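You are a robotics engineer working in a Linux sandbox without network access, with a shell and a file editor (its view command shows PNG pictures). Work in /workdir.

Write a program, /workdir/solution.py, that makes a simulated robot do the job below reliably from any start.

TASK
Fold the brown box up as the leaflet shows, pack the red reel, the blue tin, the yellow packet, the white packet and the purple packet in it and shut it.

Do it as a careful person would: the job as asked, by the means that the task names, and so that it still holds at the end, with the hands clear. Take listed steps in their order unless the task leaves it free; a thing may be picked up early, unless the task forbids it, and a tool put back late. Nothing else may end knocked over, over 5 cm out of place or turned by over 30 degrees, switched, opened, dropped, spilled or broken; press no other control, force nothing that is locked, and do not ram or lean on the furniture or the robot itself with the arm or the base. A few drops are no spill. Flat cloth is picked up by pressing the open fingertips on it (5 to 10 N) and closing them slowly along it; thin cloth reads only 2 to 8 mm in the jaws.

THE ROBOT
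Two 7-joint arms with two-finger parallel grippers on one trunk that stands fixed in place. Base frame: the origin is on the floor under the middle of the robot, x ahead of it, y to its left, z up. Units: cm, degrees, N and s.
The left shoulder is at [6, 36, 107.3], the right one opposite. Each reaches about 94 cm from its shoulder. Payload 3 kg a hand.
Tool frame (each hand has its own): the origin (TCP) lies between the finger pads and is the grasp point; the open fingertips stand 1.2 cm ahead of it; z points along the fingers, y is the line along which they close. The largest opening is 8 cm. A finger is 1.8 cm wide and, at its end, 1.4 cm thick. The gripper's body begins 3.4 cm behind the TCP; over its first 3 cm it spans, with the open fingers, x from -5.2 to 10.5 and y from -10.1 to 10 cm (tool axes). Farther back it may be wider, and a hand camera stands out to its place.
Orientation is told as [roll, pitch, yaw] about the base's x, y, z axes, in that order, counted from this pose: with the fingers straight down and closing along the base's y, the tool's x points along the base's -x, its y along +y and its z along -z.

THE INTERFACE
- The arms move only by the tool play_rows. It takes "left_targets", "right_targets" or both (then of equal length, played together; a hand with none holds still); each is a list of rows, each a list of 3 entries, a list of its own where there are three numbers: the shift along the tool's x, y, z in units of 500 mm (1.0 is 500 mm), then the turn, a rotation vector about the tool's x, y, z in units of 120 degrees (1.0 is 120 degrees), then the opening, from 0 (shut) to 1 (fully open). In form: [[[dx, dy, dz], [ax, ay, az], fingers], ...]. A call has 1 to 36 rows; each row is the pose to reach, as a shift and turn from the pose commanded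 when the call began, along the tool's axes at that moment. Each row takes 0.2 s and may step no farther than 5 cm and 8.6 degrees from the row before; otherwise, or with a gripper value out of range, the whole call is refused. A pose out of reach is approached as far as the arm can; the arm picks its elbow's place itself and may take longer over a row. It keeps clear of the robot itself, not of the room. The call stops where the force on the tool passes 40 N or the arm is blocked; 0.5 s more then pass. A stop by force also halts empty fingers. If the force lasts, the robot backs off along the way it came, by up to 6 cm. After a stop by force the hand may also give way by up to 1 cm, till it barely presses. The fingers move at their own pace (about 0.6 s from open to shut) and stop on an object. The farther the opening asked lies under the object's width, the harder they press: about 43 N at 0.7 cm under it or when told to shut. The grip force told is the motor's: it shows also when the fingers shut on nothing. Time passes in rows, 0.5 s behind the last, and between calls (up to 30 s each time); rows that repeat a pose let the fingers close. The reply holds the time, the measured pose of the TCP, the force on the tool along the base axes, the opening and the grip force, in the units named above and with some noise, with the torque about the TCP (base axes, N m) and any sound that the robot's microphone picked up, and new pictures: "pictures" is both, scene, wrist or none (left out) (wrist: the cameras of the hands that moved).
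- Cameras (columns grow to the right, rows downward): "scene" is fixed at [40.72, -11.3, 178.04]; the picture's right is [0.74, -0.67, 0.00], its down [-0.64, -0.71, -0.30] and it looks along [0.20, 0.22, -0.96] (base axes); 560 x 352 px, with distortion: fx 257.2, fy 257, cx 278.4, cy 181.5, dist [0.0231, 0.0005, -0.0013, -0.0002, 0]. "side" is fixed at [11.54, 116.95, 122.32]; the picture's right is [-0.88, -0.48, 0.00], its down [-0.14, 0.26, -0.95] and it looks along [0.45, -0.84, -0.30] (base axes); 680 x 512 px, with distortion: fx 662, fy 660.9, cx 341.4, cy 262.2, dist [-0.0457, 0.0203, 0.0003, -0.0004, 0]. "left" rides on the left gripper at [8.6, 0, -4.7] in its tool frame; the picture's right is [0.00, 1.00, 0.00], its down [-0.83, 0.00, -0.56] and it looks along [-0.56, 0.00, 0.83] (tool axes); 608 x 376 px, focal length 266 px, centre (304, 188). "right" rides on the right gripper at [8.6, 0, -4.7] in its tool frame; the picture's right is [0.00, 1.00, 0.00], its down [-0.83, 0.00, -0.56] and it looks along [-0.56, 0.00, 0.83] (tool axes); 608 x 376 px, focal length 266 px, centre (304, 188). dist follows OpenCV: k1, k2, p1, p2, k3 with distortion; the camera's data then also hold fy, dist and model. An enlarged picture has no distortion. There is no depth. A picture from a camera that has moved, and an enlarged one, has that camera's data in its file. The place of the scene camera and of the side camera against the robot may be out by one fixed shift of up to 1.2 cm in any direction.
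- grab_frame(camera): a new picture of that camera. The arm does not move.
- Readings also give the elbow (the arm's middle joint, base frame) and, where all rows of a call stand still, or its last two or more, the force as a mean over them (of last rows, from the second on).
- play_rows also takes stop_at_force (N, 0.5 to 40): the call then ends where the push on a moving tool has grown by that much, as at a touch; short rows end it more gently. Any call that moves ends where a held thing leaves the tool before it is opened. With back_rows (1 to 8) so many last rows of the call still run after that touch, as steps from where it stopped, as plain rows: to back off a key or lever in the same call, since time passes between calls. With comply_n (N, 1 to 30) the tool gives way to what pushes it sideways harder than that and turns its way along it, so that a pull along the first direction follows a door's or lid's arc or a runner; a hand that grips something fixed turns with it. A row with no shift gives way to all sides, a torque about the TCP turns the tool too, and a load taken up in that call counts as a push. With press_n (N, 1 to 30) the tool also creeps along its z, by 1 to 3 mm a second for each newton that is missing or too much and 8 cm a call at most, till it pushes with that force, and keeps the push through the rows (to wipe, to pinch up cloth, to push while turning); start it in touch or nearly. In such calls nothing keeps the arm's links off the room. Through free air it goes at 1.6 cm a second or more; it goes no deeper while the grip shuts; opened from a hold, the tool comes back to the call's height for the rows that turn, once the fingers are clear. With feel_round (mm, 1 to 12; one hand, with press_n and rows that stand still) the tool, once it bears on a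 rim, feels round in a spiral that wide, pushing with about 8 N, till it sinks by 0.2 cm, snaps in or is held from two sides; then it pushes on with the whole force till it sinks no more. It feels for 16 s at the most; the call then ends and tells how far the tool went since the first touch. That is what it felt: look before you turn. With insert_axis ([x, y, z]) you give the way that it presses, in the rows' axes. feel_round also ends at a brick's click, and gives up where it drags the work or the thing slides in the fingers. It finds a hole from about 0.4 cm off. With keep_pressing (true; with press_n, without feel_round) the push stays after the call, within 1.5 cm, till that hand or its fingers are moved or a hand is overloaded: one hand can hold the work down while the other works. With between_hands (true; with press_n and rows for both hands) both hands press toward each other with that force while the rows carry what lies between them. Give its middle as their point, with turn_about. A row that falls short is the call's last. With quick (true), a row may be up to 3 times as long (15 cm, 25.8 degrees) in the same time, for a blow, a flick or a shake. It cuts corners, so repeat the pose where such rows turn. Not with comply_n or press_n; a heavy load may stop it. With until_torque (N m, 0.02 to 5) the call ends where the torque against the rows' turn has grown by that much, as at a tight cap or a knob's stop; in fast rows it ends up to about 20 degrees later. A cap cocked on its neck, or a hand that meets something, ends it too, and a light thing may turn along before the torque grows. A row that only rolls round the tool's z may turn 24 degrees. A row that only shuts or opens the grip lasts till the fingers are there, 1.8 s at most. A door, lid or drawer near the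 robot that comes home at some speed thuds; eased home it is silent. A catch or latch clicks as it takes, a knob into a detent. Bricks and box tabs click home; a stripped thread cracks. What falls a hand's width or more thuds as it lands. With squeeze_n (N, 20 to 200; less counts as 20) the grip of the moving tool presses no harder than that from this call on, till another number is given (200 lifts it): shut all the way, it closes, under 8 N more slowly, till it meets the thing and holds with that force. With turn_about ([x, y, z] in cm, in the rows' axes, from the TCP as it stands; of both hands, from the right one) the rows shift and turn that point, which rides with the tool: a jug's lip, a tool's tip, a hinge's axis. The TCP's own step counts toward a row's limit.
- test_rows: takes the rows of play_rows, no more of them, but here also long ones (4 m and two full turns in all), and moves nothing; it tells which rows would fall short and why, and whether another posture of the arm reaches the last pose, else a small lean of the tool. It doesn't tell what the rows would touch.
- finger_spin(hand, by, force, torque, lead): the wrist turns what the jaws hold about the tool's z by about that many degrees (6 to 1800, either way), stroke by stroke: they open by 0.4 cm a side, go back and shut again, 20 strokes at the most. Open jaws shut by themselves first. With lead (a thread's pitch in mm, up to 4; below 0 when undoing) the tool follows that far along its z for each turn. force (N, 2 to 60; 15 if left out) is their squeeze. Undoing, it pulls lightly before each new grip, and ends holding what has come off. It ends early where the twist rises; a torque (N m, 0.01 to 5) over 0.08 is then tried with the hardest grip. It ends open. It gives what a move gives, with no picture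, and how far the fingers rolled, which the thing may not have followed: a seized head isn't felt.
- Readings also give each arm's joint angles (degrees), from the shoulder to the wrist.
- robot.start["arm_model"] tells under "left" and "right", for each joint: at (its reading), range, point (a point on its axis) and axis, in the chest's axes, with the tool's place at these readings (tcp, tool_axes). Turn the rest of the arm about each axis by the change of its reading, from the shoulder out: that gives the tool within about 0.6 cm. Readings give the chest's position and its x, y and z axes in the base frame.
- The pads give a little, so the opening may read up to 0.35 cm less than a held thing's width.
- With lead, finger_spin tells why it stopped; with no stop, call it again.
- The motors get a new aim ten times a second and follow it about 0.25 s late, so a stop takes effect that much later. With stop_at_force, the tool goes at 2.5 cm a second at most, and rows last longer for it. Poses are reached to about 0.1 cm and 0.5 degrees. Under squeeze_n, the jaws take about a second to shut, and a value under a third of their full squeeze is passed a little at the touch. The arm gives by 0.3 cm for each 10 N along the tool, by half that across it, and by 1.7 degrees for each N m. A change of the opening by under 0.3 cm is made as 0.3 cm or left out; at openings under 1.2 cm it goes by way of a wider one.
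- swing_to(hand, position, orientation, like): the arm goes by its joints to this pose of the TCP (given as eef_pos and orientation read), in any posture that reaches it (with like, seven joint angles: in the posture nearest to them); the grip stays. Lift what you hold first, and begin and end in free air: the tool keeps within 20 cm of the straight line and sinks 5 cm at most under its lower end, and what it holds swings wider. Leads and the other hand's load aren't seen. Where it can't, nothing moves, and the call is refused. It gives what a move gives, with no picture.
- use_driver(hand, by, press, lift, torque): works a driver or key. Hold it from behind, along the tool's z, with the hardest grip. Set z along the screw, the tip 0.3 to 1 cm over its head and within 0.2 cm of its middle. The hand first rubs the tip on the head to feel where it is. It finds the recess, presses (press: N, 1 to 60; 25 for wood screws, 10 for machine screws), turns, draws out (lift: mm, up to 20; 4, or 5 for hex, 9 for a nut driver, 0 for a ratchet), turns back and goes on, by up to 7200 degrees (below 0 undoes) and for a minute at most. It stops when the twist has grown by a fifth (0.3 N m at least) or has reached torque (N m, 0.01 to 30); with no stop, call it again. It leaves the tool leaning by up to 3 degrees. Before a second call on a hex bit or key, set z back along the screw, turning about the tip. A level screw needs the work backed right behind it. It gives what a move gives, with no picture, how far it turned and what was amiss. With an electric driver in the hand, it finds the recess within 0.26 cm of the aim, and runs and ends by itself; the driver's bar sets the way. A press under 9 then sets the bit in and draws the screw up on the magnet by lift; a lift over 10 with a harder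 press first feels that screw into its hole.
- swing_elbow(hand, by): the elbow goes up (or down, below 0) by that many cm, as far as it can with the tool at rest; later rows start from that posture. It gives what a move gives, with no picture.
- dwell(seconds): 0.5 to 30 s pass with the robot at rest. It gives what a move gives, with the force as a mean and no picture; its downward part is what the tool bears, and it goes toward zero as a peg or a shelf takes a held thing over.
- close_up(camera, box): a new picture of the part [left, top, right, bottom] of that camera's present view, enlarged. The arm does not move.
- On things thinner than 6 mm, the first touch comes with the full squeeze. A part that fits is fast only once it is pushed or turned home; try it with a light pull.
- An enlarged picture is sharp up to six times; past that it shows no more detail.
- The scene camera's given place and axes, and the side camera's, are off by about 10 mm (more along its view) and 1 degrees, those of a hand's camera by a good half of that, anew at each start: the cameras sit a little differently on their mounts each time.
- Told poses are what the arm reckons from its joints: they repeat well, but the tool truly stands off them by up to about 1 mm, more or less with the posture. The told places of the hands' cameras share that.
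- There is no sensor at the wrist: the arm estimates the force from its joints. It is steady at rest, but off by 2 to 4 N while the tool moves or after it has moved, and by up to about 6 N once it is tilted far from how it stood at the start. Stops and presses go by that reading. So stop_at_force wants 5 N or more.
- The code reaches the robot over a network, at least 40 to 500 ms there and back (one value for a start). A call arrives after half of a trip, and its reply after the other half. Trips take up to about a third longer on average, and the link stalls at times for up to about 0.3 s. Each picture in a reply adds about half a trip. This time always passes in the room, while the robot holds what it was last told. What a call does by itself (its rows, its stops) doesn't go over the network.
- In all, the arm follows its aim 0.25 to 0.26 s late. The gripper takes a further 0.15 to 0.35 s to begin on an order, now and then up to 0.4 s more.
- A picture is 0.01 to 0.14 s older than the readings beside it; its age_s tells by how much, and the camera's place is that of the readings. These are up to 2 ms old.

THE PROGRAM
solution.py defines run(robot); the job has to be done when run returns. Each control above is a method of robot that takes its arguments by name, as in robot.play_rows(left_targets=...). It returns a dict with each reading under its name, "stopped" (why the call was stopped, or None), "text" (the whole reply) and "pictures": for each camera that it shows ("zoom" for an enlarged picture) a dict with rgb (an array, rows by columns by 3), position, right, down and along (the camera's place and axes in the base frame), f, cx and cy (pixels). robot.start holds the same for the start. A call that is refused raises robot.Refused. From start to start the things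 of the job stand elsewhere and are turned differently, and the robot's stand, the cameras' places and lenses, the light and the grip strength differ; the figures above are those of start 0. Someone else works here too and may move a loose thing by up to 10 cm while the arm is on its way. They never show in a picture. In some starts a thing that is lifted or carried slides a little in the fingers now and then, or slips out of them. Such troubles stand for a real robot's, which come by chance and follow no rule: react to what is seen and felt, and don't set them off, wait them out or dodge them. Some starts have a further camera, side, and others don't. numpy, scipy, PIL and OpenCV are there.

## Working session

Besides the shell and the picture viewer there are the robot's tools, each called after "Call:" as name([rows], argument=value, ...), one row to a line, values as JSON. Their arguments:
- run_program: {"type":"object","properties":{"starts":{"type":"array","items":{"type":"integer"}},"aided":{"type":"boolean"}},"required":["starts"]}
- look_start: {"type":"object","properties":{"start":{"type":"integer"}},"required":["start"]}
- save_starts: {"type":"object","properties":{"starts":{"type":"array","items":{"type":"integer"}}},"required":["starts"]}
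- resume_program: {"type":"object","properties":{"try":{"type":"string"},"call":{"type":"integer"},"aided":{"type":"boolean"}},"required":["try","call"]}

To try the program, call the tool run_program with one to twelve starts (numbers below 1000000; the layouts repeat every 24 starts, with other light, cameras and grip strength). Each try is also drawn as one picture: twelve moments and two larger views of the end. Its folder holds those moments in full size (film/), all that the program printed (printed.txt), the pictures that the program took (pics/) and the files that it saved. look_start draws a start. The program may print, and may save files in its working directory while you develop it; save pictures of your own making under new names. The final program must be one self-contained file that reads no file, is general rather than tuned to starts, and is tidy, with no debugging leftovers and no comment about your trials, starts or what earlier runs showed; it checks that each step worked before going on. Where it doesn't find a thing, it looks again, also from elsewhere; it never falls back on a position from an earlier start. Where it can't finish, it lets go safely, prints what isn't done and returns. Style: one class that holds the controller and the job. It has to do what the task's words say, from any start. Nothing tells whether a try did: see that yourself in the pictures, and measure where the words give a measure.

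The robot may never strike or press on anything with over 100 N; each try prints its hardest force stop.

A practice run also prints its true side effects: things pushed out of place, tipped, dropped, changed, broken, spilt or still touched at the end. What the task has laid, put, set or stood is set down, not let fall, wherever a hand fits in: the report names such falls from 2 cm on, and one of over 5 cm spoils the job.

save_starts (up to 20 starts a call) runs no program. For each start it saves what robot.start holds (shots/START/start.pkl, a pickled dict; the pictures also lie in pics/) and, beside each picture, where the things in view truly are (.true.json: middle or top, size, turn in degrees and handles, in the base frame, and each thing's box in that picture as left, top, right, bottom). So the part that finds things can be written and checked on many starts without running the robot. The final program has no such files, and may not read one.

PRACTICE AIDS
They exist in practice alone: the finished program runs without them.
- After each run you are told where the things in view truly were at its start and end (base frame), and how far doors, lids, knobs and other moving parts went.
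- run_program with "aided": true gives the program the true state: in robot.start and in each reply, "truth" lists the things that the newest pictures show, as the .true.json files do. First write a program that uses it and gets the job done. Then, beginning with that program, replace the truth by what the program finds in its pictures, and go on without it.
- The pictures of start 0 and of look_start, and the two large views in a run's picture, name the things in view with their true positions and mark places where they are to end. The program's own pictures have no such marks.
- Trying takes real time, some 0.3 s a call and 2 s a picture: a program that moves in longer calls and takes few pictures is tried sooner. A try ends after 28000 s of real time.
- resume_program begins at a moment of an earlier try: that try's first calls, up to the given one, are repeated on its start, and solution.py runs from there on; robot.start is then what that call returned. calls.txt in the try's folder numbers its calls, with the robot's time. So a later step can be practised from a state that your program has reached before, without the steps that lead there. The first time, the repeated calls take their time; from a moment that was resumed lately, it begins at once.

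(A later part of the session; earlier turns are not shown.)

View /tmp/in.png

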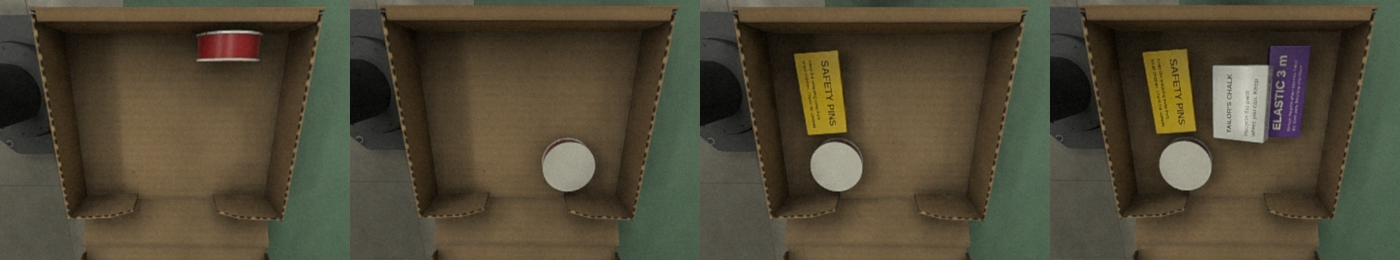

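```bash
cd /workdir && ls dev dev/src && wc -l dev/src/*.py && cat dev/build.py
```

```text
dev:
build.py
dry.py
dump.py
e1.py
e10.py
e11.py
e12.py
e13.py
e14.py
e15.py
e16.py
e17.py
e18.py
e19.py
e2.py
e20.py
e21.py
e22.py
e3.py
e4.py
e5.py
e6.py
e7.py
e8.py
e9.py
geo.py
good073.py
good075.py
last.sh
lib.py
lib2.py
load.py
m0.png
m1.png
mont.py
off.py
ortho.py
outline.py
pk.sh
rep.py
s1.py
s2.py
s3.py
s4.py
s5.py
s6.py
src
sub.py
sum.py
t.png
t_cal.py
t_col.py
t_items.py
t_meas.py
tile.py
tr.sh
wrap.py
x_abort.py
x_fault.py
x_margin.py
x_retry.py
xt.py

dev/src:
10_head.py
20_motion.py
30_vision.py
35_items.py
40_layout.py
50_fold.py
60_pack.py
90_job.py
  220 dev/src/10_head.py
  173 dev/src/20_motion.py
  226 dev/src/30_vision.py
   93 dev/src/35_items.py
  259 dev/src/40_layout.py
  258 dev/src/50_fold.py
  161 dev/src/60_pack.py
  106 dev/src/90_job.py
 1496 total
#!/usr/bin/env python3
"""build.py [final | key=value ...]: first= last= trace=a,b dump=0 guard=0 resume=run:index extra=file"""
import sys,glob,zlib,base64,pickle
src=''.join(open(f).read() for f in sorted(glob.glob('/workdir/dev/src/*.py')))
if 'final' not in sys.argv:
    o=dict(a.split('=') for a in sys.argv[1:]); state=None; first=int(o.get('first',0))
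    if 'resume' in o:
        r,i=o['resume'].split(':'); raw=open(f'/workdir/runs/{r}/state{int(i):02d}.pkl','rb').read(); n,first,_=pickle.loads(raw); print('resume',r,'call',n); state=base64.b64encode(zlib.compress(raw)).decode()
    src+=open('/workdir/dev/wrap.py').read()+f"FIRST,LAST,TRACE,DUMP,GUARD={first},{o.get('last')},{[t for t in o.get('trace','').split(',') if t]},{o.get('dump',1)},{o.get('guard',0)}\nSTATE={state!r}\n"
    if 'extra' in o: src+=open(o['extra']).read()
open('/workdir/solution.py','w').write(src); compile(src,'solution.py','exec')
```

```bash
cd /workdir && cat dev/src/10_head.py dev/src/20_motion.py
```

```text
"""Folds the mailer box, packs five small things into it and shuts it.

Lengths are in cm and angles in degrees. The box frame has its origin on the table under the
middle of the box's floor, +y toward the lid and +x toward the robot once the blank is laid out.
A pose is a tuple (TCP position, tool axes, opening) in the base frame; None in a waypoint keeps
that entry as it is.
"""
from contextlib import suppress
from functools import partial

import cv2
import numpy as np
from scipy import ndimage
from scipy.optimize import least_squares
from scipy.spatial.transform import Rotation

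X, Y, Z = np.eye(3)
DOWN = np.diag([-1.0, 1.0, -1.0])
HANDS = {"left": 1, "right": -1}

# Points of the tool: between the fingertips, their edge away from the camera, and toward it.
TIP, TOE, HEEL = (0, 0, 1.2), (-0.9, 0, 1.2), (0.9, 0, 1.2)
FINGER = 1.18

# Colours as (log red/green, log blue/green): the table's own, the others relative to it.
TABLE = (-0.18, -0.2)
CARD = (0.38, -0.12)

# Things to pack: colour, length, width, height, round.
ITEMS = {
    "yellow packet": ((0.37, -1.0), 7.0, 3.8, 1.8, False),
    "purple packet": ((0.48, 0.65), 7.8, 3.4, 1.8, False),
    "white packet": ((0.21, 0.13), 6.4, 5.0, 1.7, False),
    "red reel": ((1.0, 0.15), 5.2, 5.2, 1.9, True),
    "blue tin": ((-0.1, 0.55), 5.3, 5.3, 1.9, True),
}

# Where each thing goes in the box, and along which axis the fingers close on it there.
SLOTS = {
    "red reel": ((-4.2, 4.3), X),
    "blue tin": ((4.2, 4.3), X),
    "yellow packet": ((5.1, -2.8), X),
    "purple packet": ((-5.3, -2.8), X),
    "white packet": ((0, -1.7), Y),
}

THICK = 0.3
MIDDLE = (0, 7.4, 0)
# The working place of the box: its floor's middle lies this far in from the edge, at this y.
INSET, LATERAL = 4.0, 2.0
CELL = 0.25
# The length of a row that ends in a touch.
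PRESSING = 0.18
# The least score at which a thing counts as seen.
SEEN = 0.42


def vec(*values):
    return np.array(values, float)


def unit(v):
    return np.asarray(v, float) / np.linalg.norm(v)


def sin(angle):
    return np.sin(np.radians(angle))


def cos(angle):
    return np.cos(np.radians(angle))


def wrap(angle, period=360):
    return (angle + period / 2) % period - period / 2


def heading(v):
    return np.degrees(np.arctan2(v[1], v[0]))


def level(angle):
    return vec(cos(angle), sin(angle), 0)


def raised(out, angle):
    """The level direction `out`, swung up by an angle."""
    return cos(angle) * out + sin(angle) * Z


def sweep(start, end, step=8):
    return np.linspace(start, end, int(abs(end - start) / step) + 2)[1:]


def turn(axis, angle):
    return Rotation.from_rotvec(unit(axis) * angle, degrees=True).as_matrix()


def aim(camera, lean=0, toward=None):
    """Tool axes with the fingers down, the camera on the given side and the wrist leaning."""
    x = unit(camera)
    upright = np.column_stack([x, np.cross(x, Z), -Z])
    return turn(np.cross(Z, x if toward is None else toward), lean) @ upright


def attitude(hand, axes):
    """Tool axes as (lean about x, lean about y, yaw), the yaw within that hand's range."""
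    axis = np.cross(Z, -axes[:, 2])
    size = max(np.linalg.norm(axis), 1e-9)
    lean = axis / size * np.degrees(np.arctan2(size, -axes[2, 2]))
    upright = Rotation.from_rotvec(-lean, degrees=True).as_matrix() @ axes @ DOWN
    middle = -75 * HANDS[hand]
    return vec(*lean[:2], middle + wrap(heading(upright[:, 0]) - middle))


def blend(hand, start, end, share):
    """The pose part of the way between two poses."""
    first, last = attitude(hand, start[1]), attitude(hand, end[1])
    *lean, yaw = first + share * (last - first)
    axes = Rotation.from_rotvec([*lean, 0], degrees=True).as_matrix() @ turn(Z, yaw) @ DOWN
    return start[0] + share * (end[0] - start[0]), axes, start[2] + share * (end[2] - start[2])


def largest(mask):
    """The largest connected part of a mask."""
    labels, _ = ndimage.label(mask)
    return mask & (labels == np.bincount(labels[mask], minlength=1).argmax())


def blank_panels():
    """The blank's panels as name: (parent, hinge point, direction from the hinge, outline)."""
    def across(*rows):
        return [(x, y) for x, y in rows] + [(-x, y) for x, y in rows[::-1]]

    panels = {
        "floor": (None, None, None, across((10.15, -8.65), (10.15, 8.65))),
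        "front": ("floor", (0, -8.65), -Y, across((10.3, -8.65), (10.3, -13.96))),
        "rim": ("front", (0, -13.96), -Y, across((9.9, -13.96), (9.9, -14.63))),
        "inner": ("rim", (0, -14.63), -Y, across((9.9, -14.63), (9.55, -19.7))),
        "back": ("floor", (0, 8.65), Y, across((10.15, 8.65), (10.15, 13.95))),
        "lid": ("back", (0, 13.95), Y, across((9.75, 13.95), (9.75, 30.25))),
        "flap": ("lid", (0, 30.25), Y, across((9.25, 30.25), (8.05, 34.8))),
    }
    side = [(10.15, -8.35), (15.45, -8.35), (15.45, 8.35), (10.15, 8.35)]
    ear = [(10.45, 8.31), (15.25, 8.31), (15.25, 12.4), (14.25, 14.25), (10.45, 14.25)]
    tab = [(4.0, -19.7), (7.2, -19.7), (7.2, -20.0), (4.0, -20.0)]
    wing = [(9.75, 14.7), (10.5, 14.85), (11.5, 15.45), (12.4, 16.4), (13.4, 18.0),
            (14.2, 19.6), (14.2, 27.95), (9.75, 29.65)]
    for end, sx in (("near", 1), ("far", -1)):
        panels[f"{end} side"] = ("floor", (10.15 * sx, 0), sx * X, np.array(side) * (sx, 1))
        panels[f"{end} tab"] = ("inner", (0, -19.7), -Y, np.array(tab) * (sx, 1))
        panels[f"{end} wing"] = ("lid", (9.7 * sx, 0), sx * X, np.array(wing) * (sx, 1))
        for wall, sy in (("front", -1), ("back", 1)):
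            panels[f"{end} {wall} ear"] = (f"{end} side", (0, 8.31 * sy), sy * Y,
                                           np.array(ear) * (sx, sy))
    return panels


PANELS = blank_panels()


def solids(angles):
    """The corners of each panel in the box frame, with its hinges at the given angles."""
    frames, corners = {}, {}
    for name, (parent, hinge, out, outline) in PANELS.items():
        axes, origin = frames.get(parent, (np.eye(3), np.zeros(3)))
        if angles.get(name):
            pivot = vec(*hinge, THICK / 2)
            fold = turn(np.cross(out, Z), angles[name])
            axes, origin = axes @ fold, origin + axes @ (pivot - fold @ pivot)
        frames[name] = axes, origin
        flat = np.array([(x, y, z) for z in (0, THICK) for x, y in outline])
        corners[name] = flat @ axes.T + origin
    return corners


class BoxPacker:
    """The controller and the job."""

    def __init__(self, robot):
        self.robot = robot
        self.reading = robot.start
        self.arms = robot.start["arm_model"]
        self.heard = ""
        self.carrying = None
        self.goal = {hand: (*self.measured(hand), robot.start[f"{hand}_width"]) for hand in HANDS}
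        self.mounts = {camera: np.zeros(6) for camera in ("scene", *HANDS)}
        self.tints = {camera: vec(*TABLE) for camera in self.mounts}
        self.table = None
        self.edge = None
        self.ground = None
        self.leaflet = None
        self.box = None
        self.angles = {}
        self.unfinished = None
        self.items = {}

    # ---------------------------------------------------------------- frames

    def box_axes(self):
        return turn(Z, self.box[2])

    def to_base(self, points, box=None):
        x, y, yaw = self.box if box is None else box
        return np.asarray(points) @ turn(Z, yaw).T + (x, y, self.table)

    def to_box(self, points):
        return (np.asarray(points) - (*self.box[:2], self.table)) @ self.box_axes()

    def overhang(self, y):
        """The x of the table's edge in the box frame, at that y."""
        return (self.edge - self.box[0] + y * sin(self.box[2])) / cos(self.box[2])

    def pose(self, point, axes, opening=None, at=TIP):
        """The pose that puts the tool's point `at` on a point of the box frame."""
        return self.to_base(np.asarray(point) - axes @ at), self.box_axes() @ axes, opening

    def measured(self, hand):
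        angles = Rotation.from_euler("xyz", self.reading[f"{hand}_orientation"], degrees=True)
        return vec(*self.reading[f"{hand}_eef_pos"]), angles.as_matrix() @ DOWN

    # ---------------------------------------------------------------- moving

    def call(self, control, **arguments):
        reply = getattr(self.robot, control)(**arguments)
        self.reading = {**self.reading, **reply}
        self.heard += reply["text"]
        return reply

    def wait(self, seconds):
        self.call("dwell", seconds=seconds)

    def plan_rows(self, paths, step):
        """Splits the hands' waypoints into rows, which slow down toward the last waypoint."""
        now, rows = {hand: self.goal[hand] for hand in paths}, []
        count = max(map(len, paths.values()))
        for index in range(count):
            aims = {hand: tuple(old if new is None else new
                                for new, old in zip(path[min(index, len(path) - 1)], now[hand]))
                    for hand, path in paths.items()}
            way = max(np.linalg.norm(aims[h][0] - now[h][0]) for h in paths)
            twist = max(np.linalg.norm(attitude(h, aims[h][1]) - attitude(h, now[h][1]))
                        for h in paths)
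            parts = max(1, int(np.ceil(max(way / step, twist / 7.5) - 1e-6)))
            tail = [0.0]
            if index == count - 1 and way / parts > 1:
                for stride in (0.25, 0.55, 1.0, 1.6, 2.4):
                    if stride < way / parts and tail[-1] * way + stride < way - 0.3:
                        tail.append(tail[-1] + stride / way)
            steady = np.linspace(0, 1 - tail[-1], int(np.ceil(parts * (1 - tail[-1]))) + 1)
            for share in (*steady[1:-1], *(1 - np.array(tail[::-1]))):
                rows.append({hand: blend(hand, now[hand], aims[hand], share) for hand in paths})
            now = aims
        return rows

    def take_stand(self, *hands):
        """Counts further moves from where the hands really are."""
        for hand in hands:
            self.goal[hand] = (*self.measured(hand), self.goal[hand][2])

    def relative(self, hand, pose):
        """A pose as a row of play_rows."""
        position, axes, _ = self.goal[hand]
        twist = Rotation.from_matrix(axes.T @ pose[1]).as_rotvec(degrees=True)
        return [((pose[0] - position) @ axes / 50).tolist(), (twist / 120).tolist(),
                float(np.clip(pose[2] / 8, 0, 1))]

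    def move(self, paths, step=3.0, hold=0, partly=False, **options):
        """Takes the hands through their waypoints together, and tells if it ended early.

        It may do so at a touch that was asked for, or with `partly` at the end of the arm's reach.
        """
        rows = self.plan_rows(paths, step)
        rows += rows[-1:] * hold
        for first in range(0, len(rows), 36):
            batch = rows[first:first + 36]
            targets = {f"{hand}_targets": [self.relative(hand, row[hand]) for row in batch]
                       for hand in paths}
            reply = self.call("play_rows", **targets, **options)
            self.goal.update(batch[-1])
            short = "out of reach" in reply["text"] or "robot's body" in reply["text"]
            if not (short or reply["stopped"]):
                continue
            self.take_stand(*(HANDS if "commanded pose" in reply["text"] else paths))
            if "held thing" in reply["text"] and not short:
                if self.carrying:
                    self.carrying = None
                    raise RuntimeError("the thing slipped out of the fingers")
                for hand in paths:
                    self.goal[hand] = (*self.measured(hand), reply[f"{hand}_width"])
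                return self.move({hand: [rows[-1][hand]] for hand in paths}, step, hold, **options)
            if not (partly if short else "stop_at_force" in options):
                raise RuntimeError("a pose is out of reach" if short else "a hand was stopped")
            return True
        return False

    def go(self, hand, *poses, **options):
        return self.move({hand: poses}, **options)

    def grip(self, hand, opening, **options):
        self.go(hand, (None, None, opening), hold=4, **options)

    def above(self, pose, height=12):
        """The pose, lifted so that its TCP is at least that high over the table."""
        return vec(*pose[0][:2], max(pose[0][2], self.table + height)), pose[1], pose[2]

    def lift(self, *hands, height=12, step=3.0):
        self.move({hand: [self.above(self.goal[hand], height)] for hand in hands}, step)

    def travel(self, height=12, **poses):
        """Takes the hands up, round by their own sides, and down to the poses."""
        paths = {}
        for hand, pose in poses.items():
            far = np.linalg.norm((pose[0] - self.goal[hand][0])[:2]) > 8
            clear = max(height, 26 * (far and self.angles.get("back", 0) % 90 > 0))
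            start, end = self.above(self.goal[hand], clear), self.above(pose, clear)
            middle, side = blend(hand, start, end, 0.5), HANDS[hand]
            if np.linalg.norm(attitude(hand, start[1]) - attitude(hand, end[1])) > 40:
                middle[0][1] += side * np.clip(17 - side * (middle[0][1] - self.box[1]), 0, 13)
            paths[hand] = [start, middle, end]
            if self.elbow_angle(hand, self.reading[f"{hand}_joint angles"]) < -10:
                self.go(hand, start)
                self.spread_elbow(hand)
        short = self.move(paths, step=4, partly=True)
        for hand in poses:
            if short:
                self.swing(hand, paths[hand][-1])
            else:
                self.spread_elbow(hand)
        if short or any(pose[0][2] < self.goal[hand][0][2] - 0.1 for hand, pose in poses.items()):
            self.move({hand: [pose] for hand, pose in poses.items()})

    # ---------------------------------------------------------------- the arms' posture

    def shoulder(self, hand):
        return np.add(self.reading["chest position"], self.arms[hand]["point"][0])

    def linkage(self, hand, joints):
        """The TCP, the tool's axes and the joints' places at the given joint angles."""
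        arm = self.arms[hand]
        axes, origin, points = np.eye(3), vec(*self.reading["chest position"]), []
        for axis, point, change in zip(arm["axis"], np.array(arm["point"]),
                                       np.subtract(joints, arm["at"])):
            points.append(axes @ point + origin)
            bend = turn(axis, change)
            axes, origin = axes @ bend, origin + axes @ (point - bend @ point)
        return axes @ arm["tcp"] + origin, axes @ np.transpose(arm["tool_axes"]), points

    def elbow_angle(self, hand, joints):
        """How far the elbow is swung outward from straight up."""
        _, shoulder, _, elbow, wrist, *_ = self.linkage(hand, joints)[2]
        along, upper = unit(wrist - shoulder), elbow - shoulder
        left = unit(np.cross(Z, along))
        return HANDS[hand] * heading((upper @ np.cross(along, left), upper @ left))

    def posture(self, hand, pose):
        """Joint angles for a pose, with the elbow outward and so clear of the other arm.

        The shoulder has two ways to one posture. The one that reaches farther forward is taken,
        unless the tool would stray far on the way to it.
        """
        joints = self.reading[f"{hand}_joint angles"]
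        low, high = np.transpose(self.arms[hand]["range"])
        line = np.linspace(self.measured(hand)[0], pose[0], 7)

        def misses(trial):
            tcp, tool, _ = self.linkage(hand, trial)
            twist = Rotation.from_matrix(tool @ pose[1].T).as_rotvec(degrees=True)
            return [*(tcp - pose[0]), *(twist / 2), (self.elbow_angle(hand, trial) - 30) / 10]

        def straying(target):
            way = [self.linkage(hand, trial)[0] for trial in np.linspace(joints, target, 7)]
            return np.linalg.norm(way - line, axis=1).max()

        def solve(seed, lowest):
            return least_squares(misses, np.clip(seed, lowest + 6, high - 6),
                                 bounds=(lowest + 5, high - 5), max_nfev=40)

        forward = solve([-80, 35, 90, joints[3], -45, *joints[5:]], low * (np.arange(7) != 1))
        return min(forward, solve(joints, low),
                   key=lambda option: (option.cost > 1, max(straying(option.x), 18))).x

    def swing(self, hand, pose):
        orientation = Rotation.from_matrix(pose[1] @ DOWN).as_euler("xyz", degrees=True)
        self.call("swing_to", hand=hand, position=pose[0].tolist(),
                  orientation=orientation.tolist(), like=self.posture(hand, pose).tolist())
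        self.take_stand(hand)

    def spread_elbow(self, hand):
        joints = self.reading[f"{hand}_joint angles"]
        if not (12 < self.elbow_angle(hand, joints) < 55 and joints[1] > 0):
            with suppress(self.robot.Refused):
                self.swing(hand, self.goal[hand])
```

```bash
cd /workdir && cat dev/src/30_vision.py dev/src/35_items.py
```

```text
    # ---------------------------------------------------------------- pictures

    def develop(self, camera, picture):
        """Adds to a picture its colours relative to the table's."""
        rgb = cv2.GaussianBlur(picture["rgb"].astype(np.float32), (0, 0), 0.7)
        log = np.log(rgb + 6)
        chroma = log[..., [0, 2]] - log[..., [1]]
        sample = chroma[::3, ::3][log[::3, ::3, 1] > 3.8]
        tint = self.tints[camera]
        for radius in (0.13, 0.1, 0.07, 0.05):
            near = sample[np.linalg.norm(sample - tint, axis=1) < radius]
            if len(near) > 0.02 * len(sample):
                tint = np.median(near, axis=0)
        self.tints[camera] = tint
        chroma = (chroma - tint).astype(np.float32)
        warmth = rgb[..., 0] - np.exp(tint[0] - tint[1] + 0.05) * rgb[..., 2]
        card = (np.linalg.norm(chroma - CARD, axis=2) < 0.14) & (log[..., 1] > 3.0)
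        colours = [thing[0] for thing in ITEMS.values()] + list(np.outer((0, 0.5, 1), CARD))
        kind = np.argmin([np.sum((chroma - colour) ** 2, axis=2) for colour in colours], axis=0)
        shade = np.log(cv2.GaussianBlur(rgb.mean(axis=2), (0, 0), 1) + 10)
        picture = dict(picture, camera=camera, chroma=chroma, kind=kind,
                       slope=np.dstack(np.gradient(shade)[::-1]),
                       warmth=warmth.astype(np.float32), card=card.astype(np.float32),
                       axes=np.column_stack([picture[k] for k in ("right", "down", "along")]))
        picture["hidden"] = self.silhouette(picture, self.fingers(camera)) > 0
        picture["card"][picture["hidden"]] = np.nan
        return picture

    def fingers(self, camera):
        """The corners of the fingers that a camera has before it."""
        if camera not in HANDS:
            return []
        (position, axes), half = self.measured(camera), self.reading[f"{camera}_width"] / 2
        finger = np.array([(x, half + y, z) for x in (-1.3, 1.3)
                           for y, z in ((-0.4, 1.6), (1.7, 1.6), (3, -0.6), (3, -3), (-0.4, -3))])
        return [finger * (1, side, 1) @ axes.T + position for side in (1, -1)]

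    def snap(self, *cameras):
        return [self.develop(camera, self.call("grab_frame", camera=camera)["pictures"][camera])
                for camera in cameras]

    def project(self, picture, points, mount=None):
        mount = self.mounts[picture["camera"]] if mount is None else mount
        tilt = Rotation.from_rotvec(mount[3:], degrees=True).as_matrix()
        local = ((points - picture["position"]) @ picture["axes"] - mount[:3]) @ tilt
        depth = np.maximum(local[..., 2], 1.0)
        x, y = local[..., 0] / depth, local[..., 1] / depth
        if picture.get("dist") is not None:
            k1, k2, p1, p2, k3 = picture["dist"]
            r = x * x + y * y
            gain = 1 + k1 * r + k2 * r ** 2 + k3 * r ** 3
            x, y = (x * gain + 2 * p1 * x * y + p2 * (r + 2 * x * x),
                    y * gain + p1 * (r + 2 * y * y) + 2 * p2 * x * y)
        return np.stack([picture["cx"] + picture["f"] * x,
                         picture["cy"] + picture.get("fy", picture["f"]) * y], axis=-1)

    @staticmethod
    def sample(image, pixels, outside=np.nan):
        return cv2.remap(image, pixels.astype(np.float32), None, cv2.INTER_LINEAR,
                         borderValue=(outside,) * 4)

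    def top_view(self, picture, image, grid, height, outside=np.nan):
        """An image of the picture as it lies on a level plane, at the grid's points."""
        points = np.dstack([grid, np.full(grid.shape[:2], height)])
        return self.sample(image, self.project(picture, points), outside)

    def off_colour(self, picture, grid):
        """How far the colour at the grid's points is from the table's."""
        return np.linalg.norm(self.top_view(picture, picture["chroma"], grid, self.table), axis=2)

    @staticmethod
    def grid(x0=25, x1=120, y0=-85, y1=85, cell=CELL):
        return np.dstack(np.meshgrid(np.arange(x0, x1, cell), np.arange(y0, y1, cell),
                                     indexing="ij"))

    def silhouette(self, picture, bodies):
        mask = np.zeros(picture["card"].shape, np.uint8)
        for corners in bodies:
            hull = cv2.convexHull(np.int32(np.clip(self.project(picture, corners), -3e3, 3e3) * 8))
            cv2.fillConvexPoly(mask, hull, 1, shift=3)
        return mask.astype(np.float32)

    # ---------------------------------------------------------------- finding the box

    def outline(self, picture, trusted, reach):
        """Points on the box's outline, with their normals and places as found in the picture."""
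        bodies = solids(self.angles)
        mask = self.silhouette(picture, [self.to_base(c) for c in bodies.values()])
        points, normals = [], []
        for name in trusted:
            pixels = self.project(picture, self.to_base(bodies[name]))
            hull = cv2.convexHull(pixels.astype(np.float32), returnPoints=False).ravel()
            for a, b in zip(hull, np.roll(hull, -1)):
                along = pixels[b] - pixels[a]
                count = int(min(np.linalg.norm(along), 400) / 4)
                normal = unit((along[1], -along[0])) if count else None
                for share in (np.arange(count) + 0.5) / max(count, 1):
                    points.append(bodies[name][a] + share * (bodies[name][b] - bodies[name][a]))
                    normals.append(normal)
        if not points:
            return np.zeros((0, 3)), np.zeros((0, 2)), np.zeros((0, 2))
        points, normals = np.array(points), np.array(normals)
        pixels = self.project(picture, self.to_base(points))
        steps = np.arange(-reach - 4, reach + 4.1, 0.5)
        rays = pixels[:, None] + steps[:, None] * normals[:, None]
        free = self.sample(mask, rays[:, (steps >= 2) & (steps <= 6)]).max(axis=1) < 0.5
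        slope = -np.gradient(ndimage.gaussian_filter1d(self.sample(picture["warmth"], rays), 1.5),
                             axis=1)
        card = self.sample(picture["card"], rays)
        fits = (card[:, :-16] + card[:, 2:-14] > 1) & (card[:, 14:-2] + card[:, 16:] < 1)
        score = np.nan_to_num(slope[:, 8:-8] * fits)
        best = score.argmax(axis=1) + 8
        rows = np.arange(len(points))
        before, peak, after = (slope[rows, best + k] for k in (-1, 0, 1))
        keep = free & (score.max(axis=1) > 1) & (peak >= before) & (peak > after)
        shift = 0.25 * (after - before)[keep] / (2 * peak - before - after)[keep]
        found = pixels[keep] + (steps[best[keep]] + shift)[:, None] * normals[keep]
        return points[keep], normals[keep], found

    def fit_box(self, pictures, trusted, reaches=(20, 10, 5, 3), calibrate=False):
        """Fits the box's place to its outline; returns how many points agree with the fit.

        To calibrate, the cameras' places on their mounts are fitted too.
        """
        cameras = sorted({p["camera"] for p in pictures}) if calibrate else []
        spread = np.ravel([[1.0 if camera == "scene" else 0.5] * 6 for camera in cameras])

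        def misses(values):
            mounts = {**self.mounts, **dict(zip(cameras, values[3:].reshape(-1, 6)))}
            out = [0.5 * values[3:] / spread]
            for picture, (points, normals, found) in zip(pictures, marks):
                pixels = self.project(picture, self.to_base(points, values[:3]),
                                      mounts[picture["camera"]])
                out.append(np.sum(normals * (pixels - found), axis=1))
            return np.concatenate(out)

        for reach in reaches:
            marks = [self.outline(picture, trusted, reach) for picture in pictures]
            if sum(len(mark[0]) for mark in marks) < 20:
                return 0
            start = np.concatenate([self.box, *(self.mounts[camera] for camera in cameras)])
            result = least_squares(misses, start, loss="cauchy", f_scale=reach / 5, max_nfev=25)
            self.box = result.x[:3]
            self.mounts.update(zip(cameras, result.x[3:].reshape(-1, 6)))
        return int(np.sum(np.abs(result.fun) < 1.0))

    def measure(self, name, pictures, most):
        """The angle at which a panel agrees best with the card and the edges in the pictures."""
        _, hinge, out, outline = PANELS[name]
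        free = (np.array(outline) - hinge) @ out[:2] > 0.5
        edges = np.flatnonzero(free | np.roll(free, -1))
        pictures = [picture for picture in pictures if picture["camera"] in HANDS]

        def score(angle):
            bodies = solids({**self.angles, name: angle})
            corners = bodies[name].reshape(2, -1, 3).mean(axis=0)
            area, contrast = 0, []
            for picture in pictures:
                mask = self.silhouette(picture, [self.to_base(c) for c in bodies.values()])
                area += np.nansum(mask * (picture["card"] - 0.5))
                for ends in zip(corners[edges], np.roll(corners, -1, axis=0)[edges]):
                    count = int(3 * np.linalg.norm(ends[1] - ends[0])) + 2
                    pixels = self.project(picture, self.to_base(np.linspace(*ends, count)))
                    normal = unit((pixels[-1] - pixels[0] + 1e-6)[::-1] * (1, -1))
                    rays = pixels[:, None] + np.arange(-2, 3)[:, None] * normal
                    slope = np.nan_to_num(self.sample(picture["slope"], rays)) @ normal
                    contrast.extend(np.minimum(np.abs(slope).max(axis=1) / 0.03, 1))
            return area / 400 + np.mean(contrast)

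        return max(range(0, most, 4), key=score)

    def search_box(self, pictures):
        """The box's rough place, even if it has been pushed some way."""
        grid, margin, options = self.grid(cell=1), 14, []
        seen = [np.pad(np.nan_to_num(self.top_view(p, p["card"], grid, self.table) - 0.4), margin)
                for p in pictures]
        for twist in range(-40, 41, 4):
            box = self.box + (0, 0, twist)
            bodies = [self.to_base(corners, box) for corners in solids(self.angles).values()]
            shapes = [self.top_view(p, self.silhouette(p, bodies), grid, self.table, 0)
                      for p in pictures]
            score = sum(cv2.matchTemplate(*pair, cv2.TM_CCORR) for pair in zip(seen, shapes))
            shift = np.subtract(np.unravel_index(score.argmax(), score.shape), margin)
            options.append((score.max(), box + (*shift, 0)))
        return max(options, key=lambda option: option[0])[1]

    def spot_blank(self, picture):
        """Finds the flat blank, and by its size the table's height, without any first guess."""
        cell, plane = 0.5, self.reading["chest position"][2] - 30
        grid, depth = self.grid(10, 130, -80, 80, cell), picture["position"][2] - plane
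        seen = ndimage.binary_opening(self.top_view(picture, picture["card"], grid, plane, 0) > 0.5)
        blob = ndimage.binary_fill_holes(largest(ndimage.binary_closing(seen)))
        if not blob.any():
            return False
        model_grid = self.grid(-16, 16, -21, 36, cell)
        model = np.zeros(model_grid.shape[:2], np.uint8)
        for *_, outline in PANELS.values():
            cv2.fillConvexPoly(model, np.int32((outline - model_grid[0, 0])[:, ::-1] / cell * 8),
                               1, shift=3)
        shape = model_grid[ndimage.binary_erosion(model) > 0]
        scale = np.sqrt((len(shape) + model.sum()) / 2 / blob.sum())
        middle, below = grid[blob].mean(axis=0), picture["position"][:2]

        def overlap(yaw):
            points = middle + (shape - shape.mean(axis=0)) @ turn(Z, yaw)[:2, :2].T / scale
            return ndimage.map_coordinates(blob, ((points - grid[0, 0]) / cell).T, order=0).mean()

        yaw = max(range(360), key=overlap)
        origin = below + (middle - below) * scale - turn(Z, yaw)[:2, :2] @ shape.mean(axis=0)
        self.box, self.table = vec(*origin, yaw), picture["position"][2] - depth * scale
        return overlap(yaw) > 0.9 and 0.6 < scale < 1.8

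    def find_edge(self, pictures):
        """The x of the table's near edge."""
        grid, starts = self.grid(25, 75, -50, 50), []
        for picture in pictures:
            off = self.off_colour(picture, grid)
            green = ndimage.binary_opening(off < 0.12, np.ones((9, 1)))
            first = green.argmax(axis=0)
            columns = np.flatnonzero(first > 4)
            columns = columns[np.isfinite(off[first[columns] - 4, columns])]
            starts.extend(grid[first[columns], columns, 0] - CELL / 2)
        starts = np.array(starts)
        support = np.abs(starts[:, None] - starts) < 0.4
        return float(starts[support[support.sum(axis=1).argmax()]].mean())

    # ---------------------------------------------------------------- finding the things

    @staticmethod
    def covers(name, place, points, grow=0):
        """Which of the points a thing covers when it lies at (x, y, yaw)."""
        _, length, width, _, is_round = ITEMS[name]
        local = np.abs((points - place[:2]) @ turn(Z, place[2])[:2, :2])
        if is_round:
            return np.linalg.norm(local, axis=-1) < length / 2 + grow
        return (local[..., 0] < length / 2 + grow) & (local[..., 1] < width / 2 + grow)

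    def likeness(self, name, pictures, grid, bottom):
        """How much each point of the grid looks like the thing, at its foot and at its top."""
        total, weights = 0, 1e-9
        for picture in pictures:
            kind = picture["kind"]
            image = np.where(kind == list(ITEMS).index(name), 1.0, 0.45 * (kind < len(ITEMS)))
            image = np.where(picture["hidden"], np.nan, image).astype(np.float32)
            view = np.minimum(*(self.top_view(picture, image, grid, bottom + height)
                                for height in (0, ITEMS[name][3])))
            offset = np.dstack([grid, np.full(view.shape, bottom)]) - picture["position"]
            weight = np.isfinite(view) / np.sum(offset ** 2, axis=2)
            total, weights = total + weight * np.nan_to_num(view), weights + weight
        return (total / weights).astype(np.float32)

    def match(self, name, pictures, grid, allowed, bottom=0, step=15):
        """The thing's best place (x, y, yaw) on the allowed part of a grid, and its score."""
        cell = grid[1, 0, 0] - grid[0, 0, 0]
        reach = cell * np.ceil(5.5 / cell)
        around = self.grid(-reach, reach + cell / 2, -reach, reach + cell / 2, cell)
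        likeness = cv2.GaussianBlur(self.likeness(name, pictures, grid, self.table + bottom),
                                    (0, 0), 0.3 / cell)
        best = (-1, None)
        for yaw in range(0, 1 if ITEMS[name][4] else 180, step):
            inside = self.covers(name, (0, 0, yaw), around)
            ring = self.covers(name, (0, 0, yaw), around, 1) & ~inside
            score = allowed * cv2.filter2D(likeness, -1, inside / inside.sum() - ring / ring.sum())
            if score.max() > best[0]:
                best = score.max(), vec(*grid[np.unravel_index(score.argmax(), score.shape)], yaw)
        return best

    def find_items(self, names, pictures):
        """Looks for the named things all over the table, the surest ones first."""
        grid = self.grid()
        allowed = ndimage.binary_erosion(self.ground & ~self.leaflet, iterations=4)
        allowed &= np.min([np.linalg.norm(grid - self.shoulder(hand)[:2], axis=2)
                           for hand in HANDS], axis=0) < 93
        for name in set(self.items) - set(names):
            allowed &= ~self.covers(name, self.items[name], grid, 1)
        names = list(names)
        for name in names:
            self.items.pop(name, None)
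        while names:
            found = {name: self.match(name, pictures, grid, allowed) for name in names}
            name = max(names, key=lambda n: found[n][0])
            if found[name][0] < SEEN:
                return
            self.items[name] = found[name][1]
            allowed &= ~self.covers(name, self.items[name], grid, 1)
            names.remove(name)

    def refine_item(self, name, pictures, radius, bottom=0, least=SEEN):
        """Measures a thing's place again, near where it was; tells whether it is there."""
        x, y, _ = self.items[name]
        grid = self.grid(x - radius - 6, x + radius + 6, y - radius - 6, y + radius + 6, 0.1)
        allowed = np.linalg.norm(grid - (x, y), axis=2) < radius
        score, place = self.match(name, pictures, grid, allowed, bottom, step=2)
        if score > least:
            self.items[name] = place
        return score > least

    def map_table(self, pictures):
        """Maps where the table's top is, and where the leaflet stands on it."""
        grid = self.grid()
        green = np.zeros(grid.shape[:2], bool)
        for picture in pictures:
            green |= ndimage.binary_opening(self.off_colour(picture, grid) < 0.1, iterations=3)
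        top = (green | self.shadow([self.box], grid, 1.5)) & (grid[..., 0] > self.edge)
        top = cv2.morphologyEx(top.astype(np.uint8), cv2.MORPH_CLOSE, np.ones((37, 37))) > 0
        self.ground = largest(top)
        span = self.ground[grid[:, 0, 0] < self.edge + 25].mean(axis=0) > 0.15
        behind = ~self.ground & span & (grid[..., 0] > self.edge + 25)
        self.leaflet = largest(ndimage.binary_opening(behind, np.ones((25, 25))))

    def shadow(self, boxes, grid, grow=0, height=0):
        """Which points of a grid lie under panels of that height, the box at any of the places."""
        cell, mask = grid[1, 0, 0] - grid[0, 0, 0], np.zeros(grid.shape[:2], np.uint8)
        for corners in solids(self.angles).values():
            for box in boxes if corners[:, 2].max() > height else ():
                cells = (self.to_base(corners, box)[:, :2] - grid[0, 0])[:, ::-1] / cell
                cv2.fillConvexPoly(mask, cv2.convexHull(np.int32(cells * 8)), 1, shift=3)
        return ndimage.distance_transform_edt(mask == 0) * cell <= grow
```

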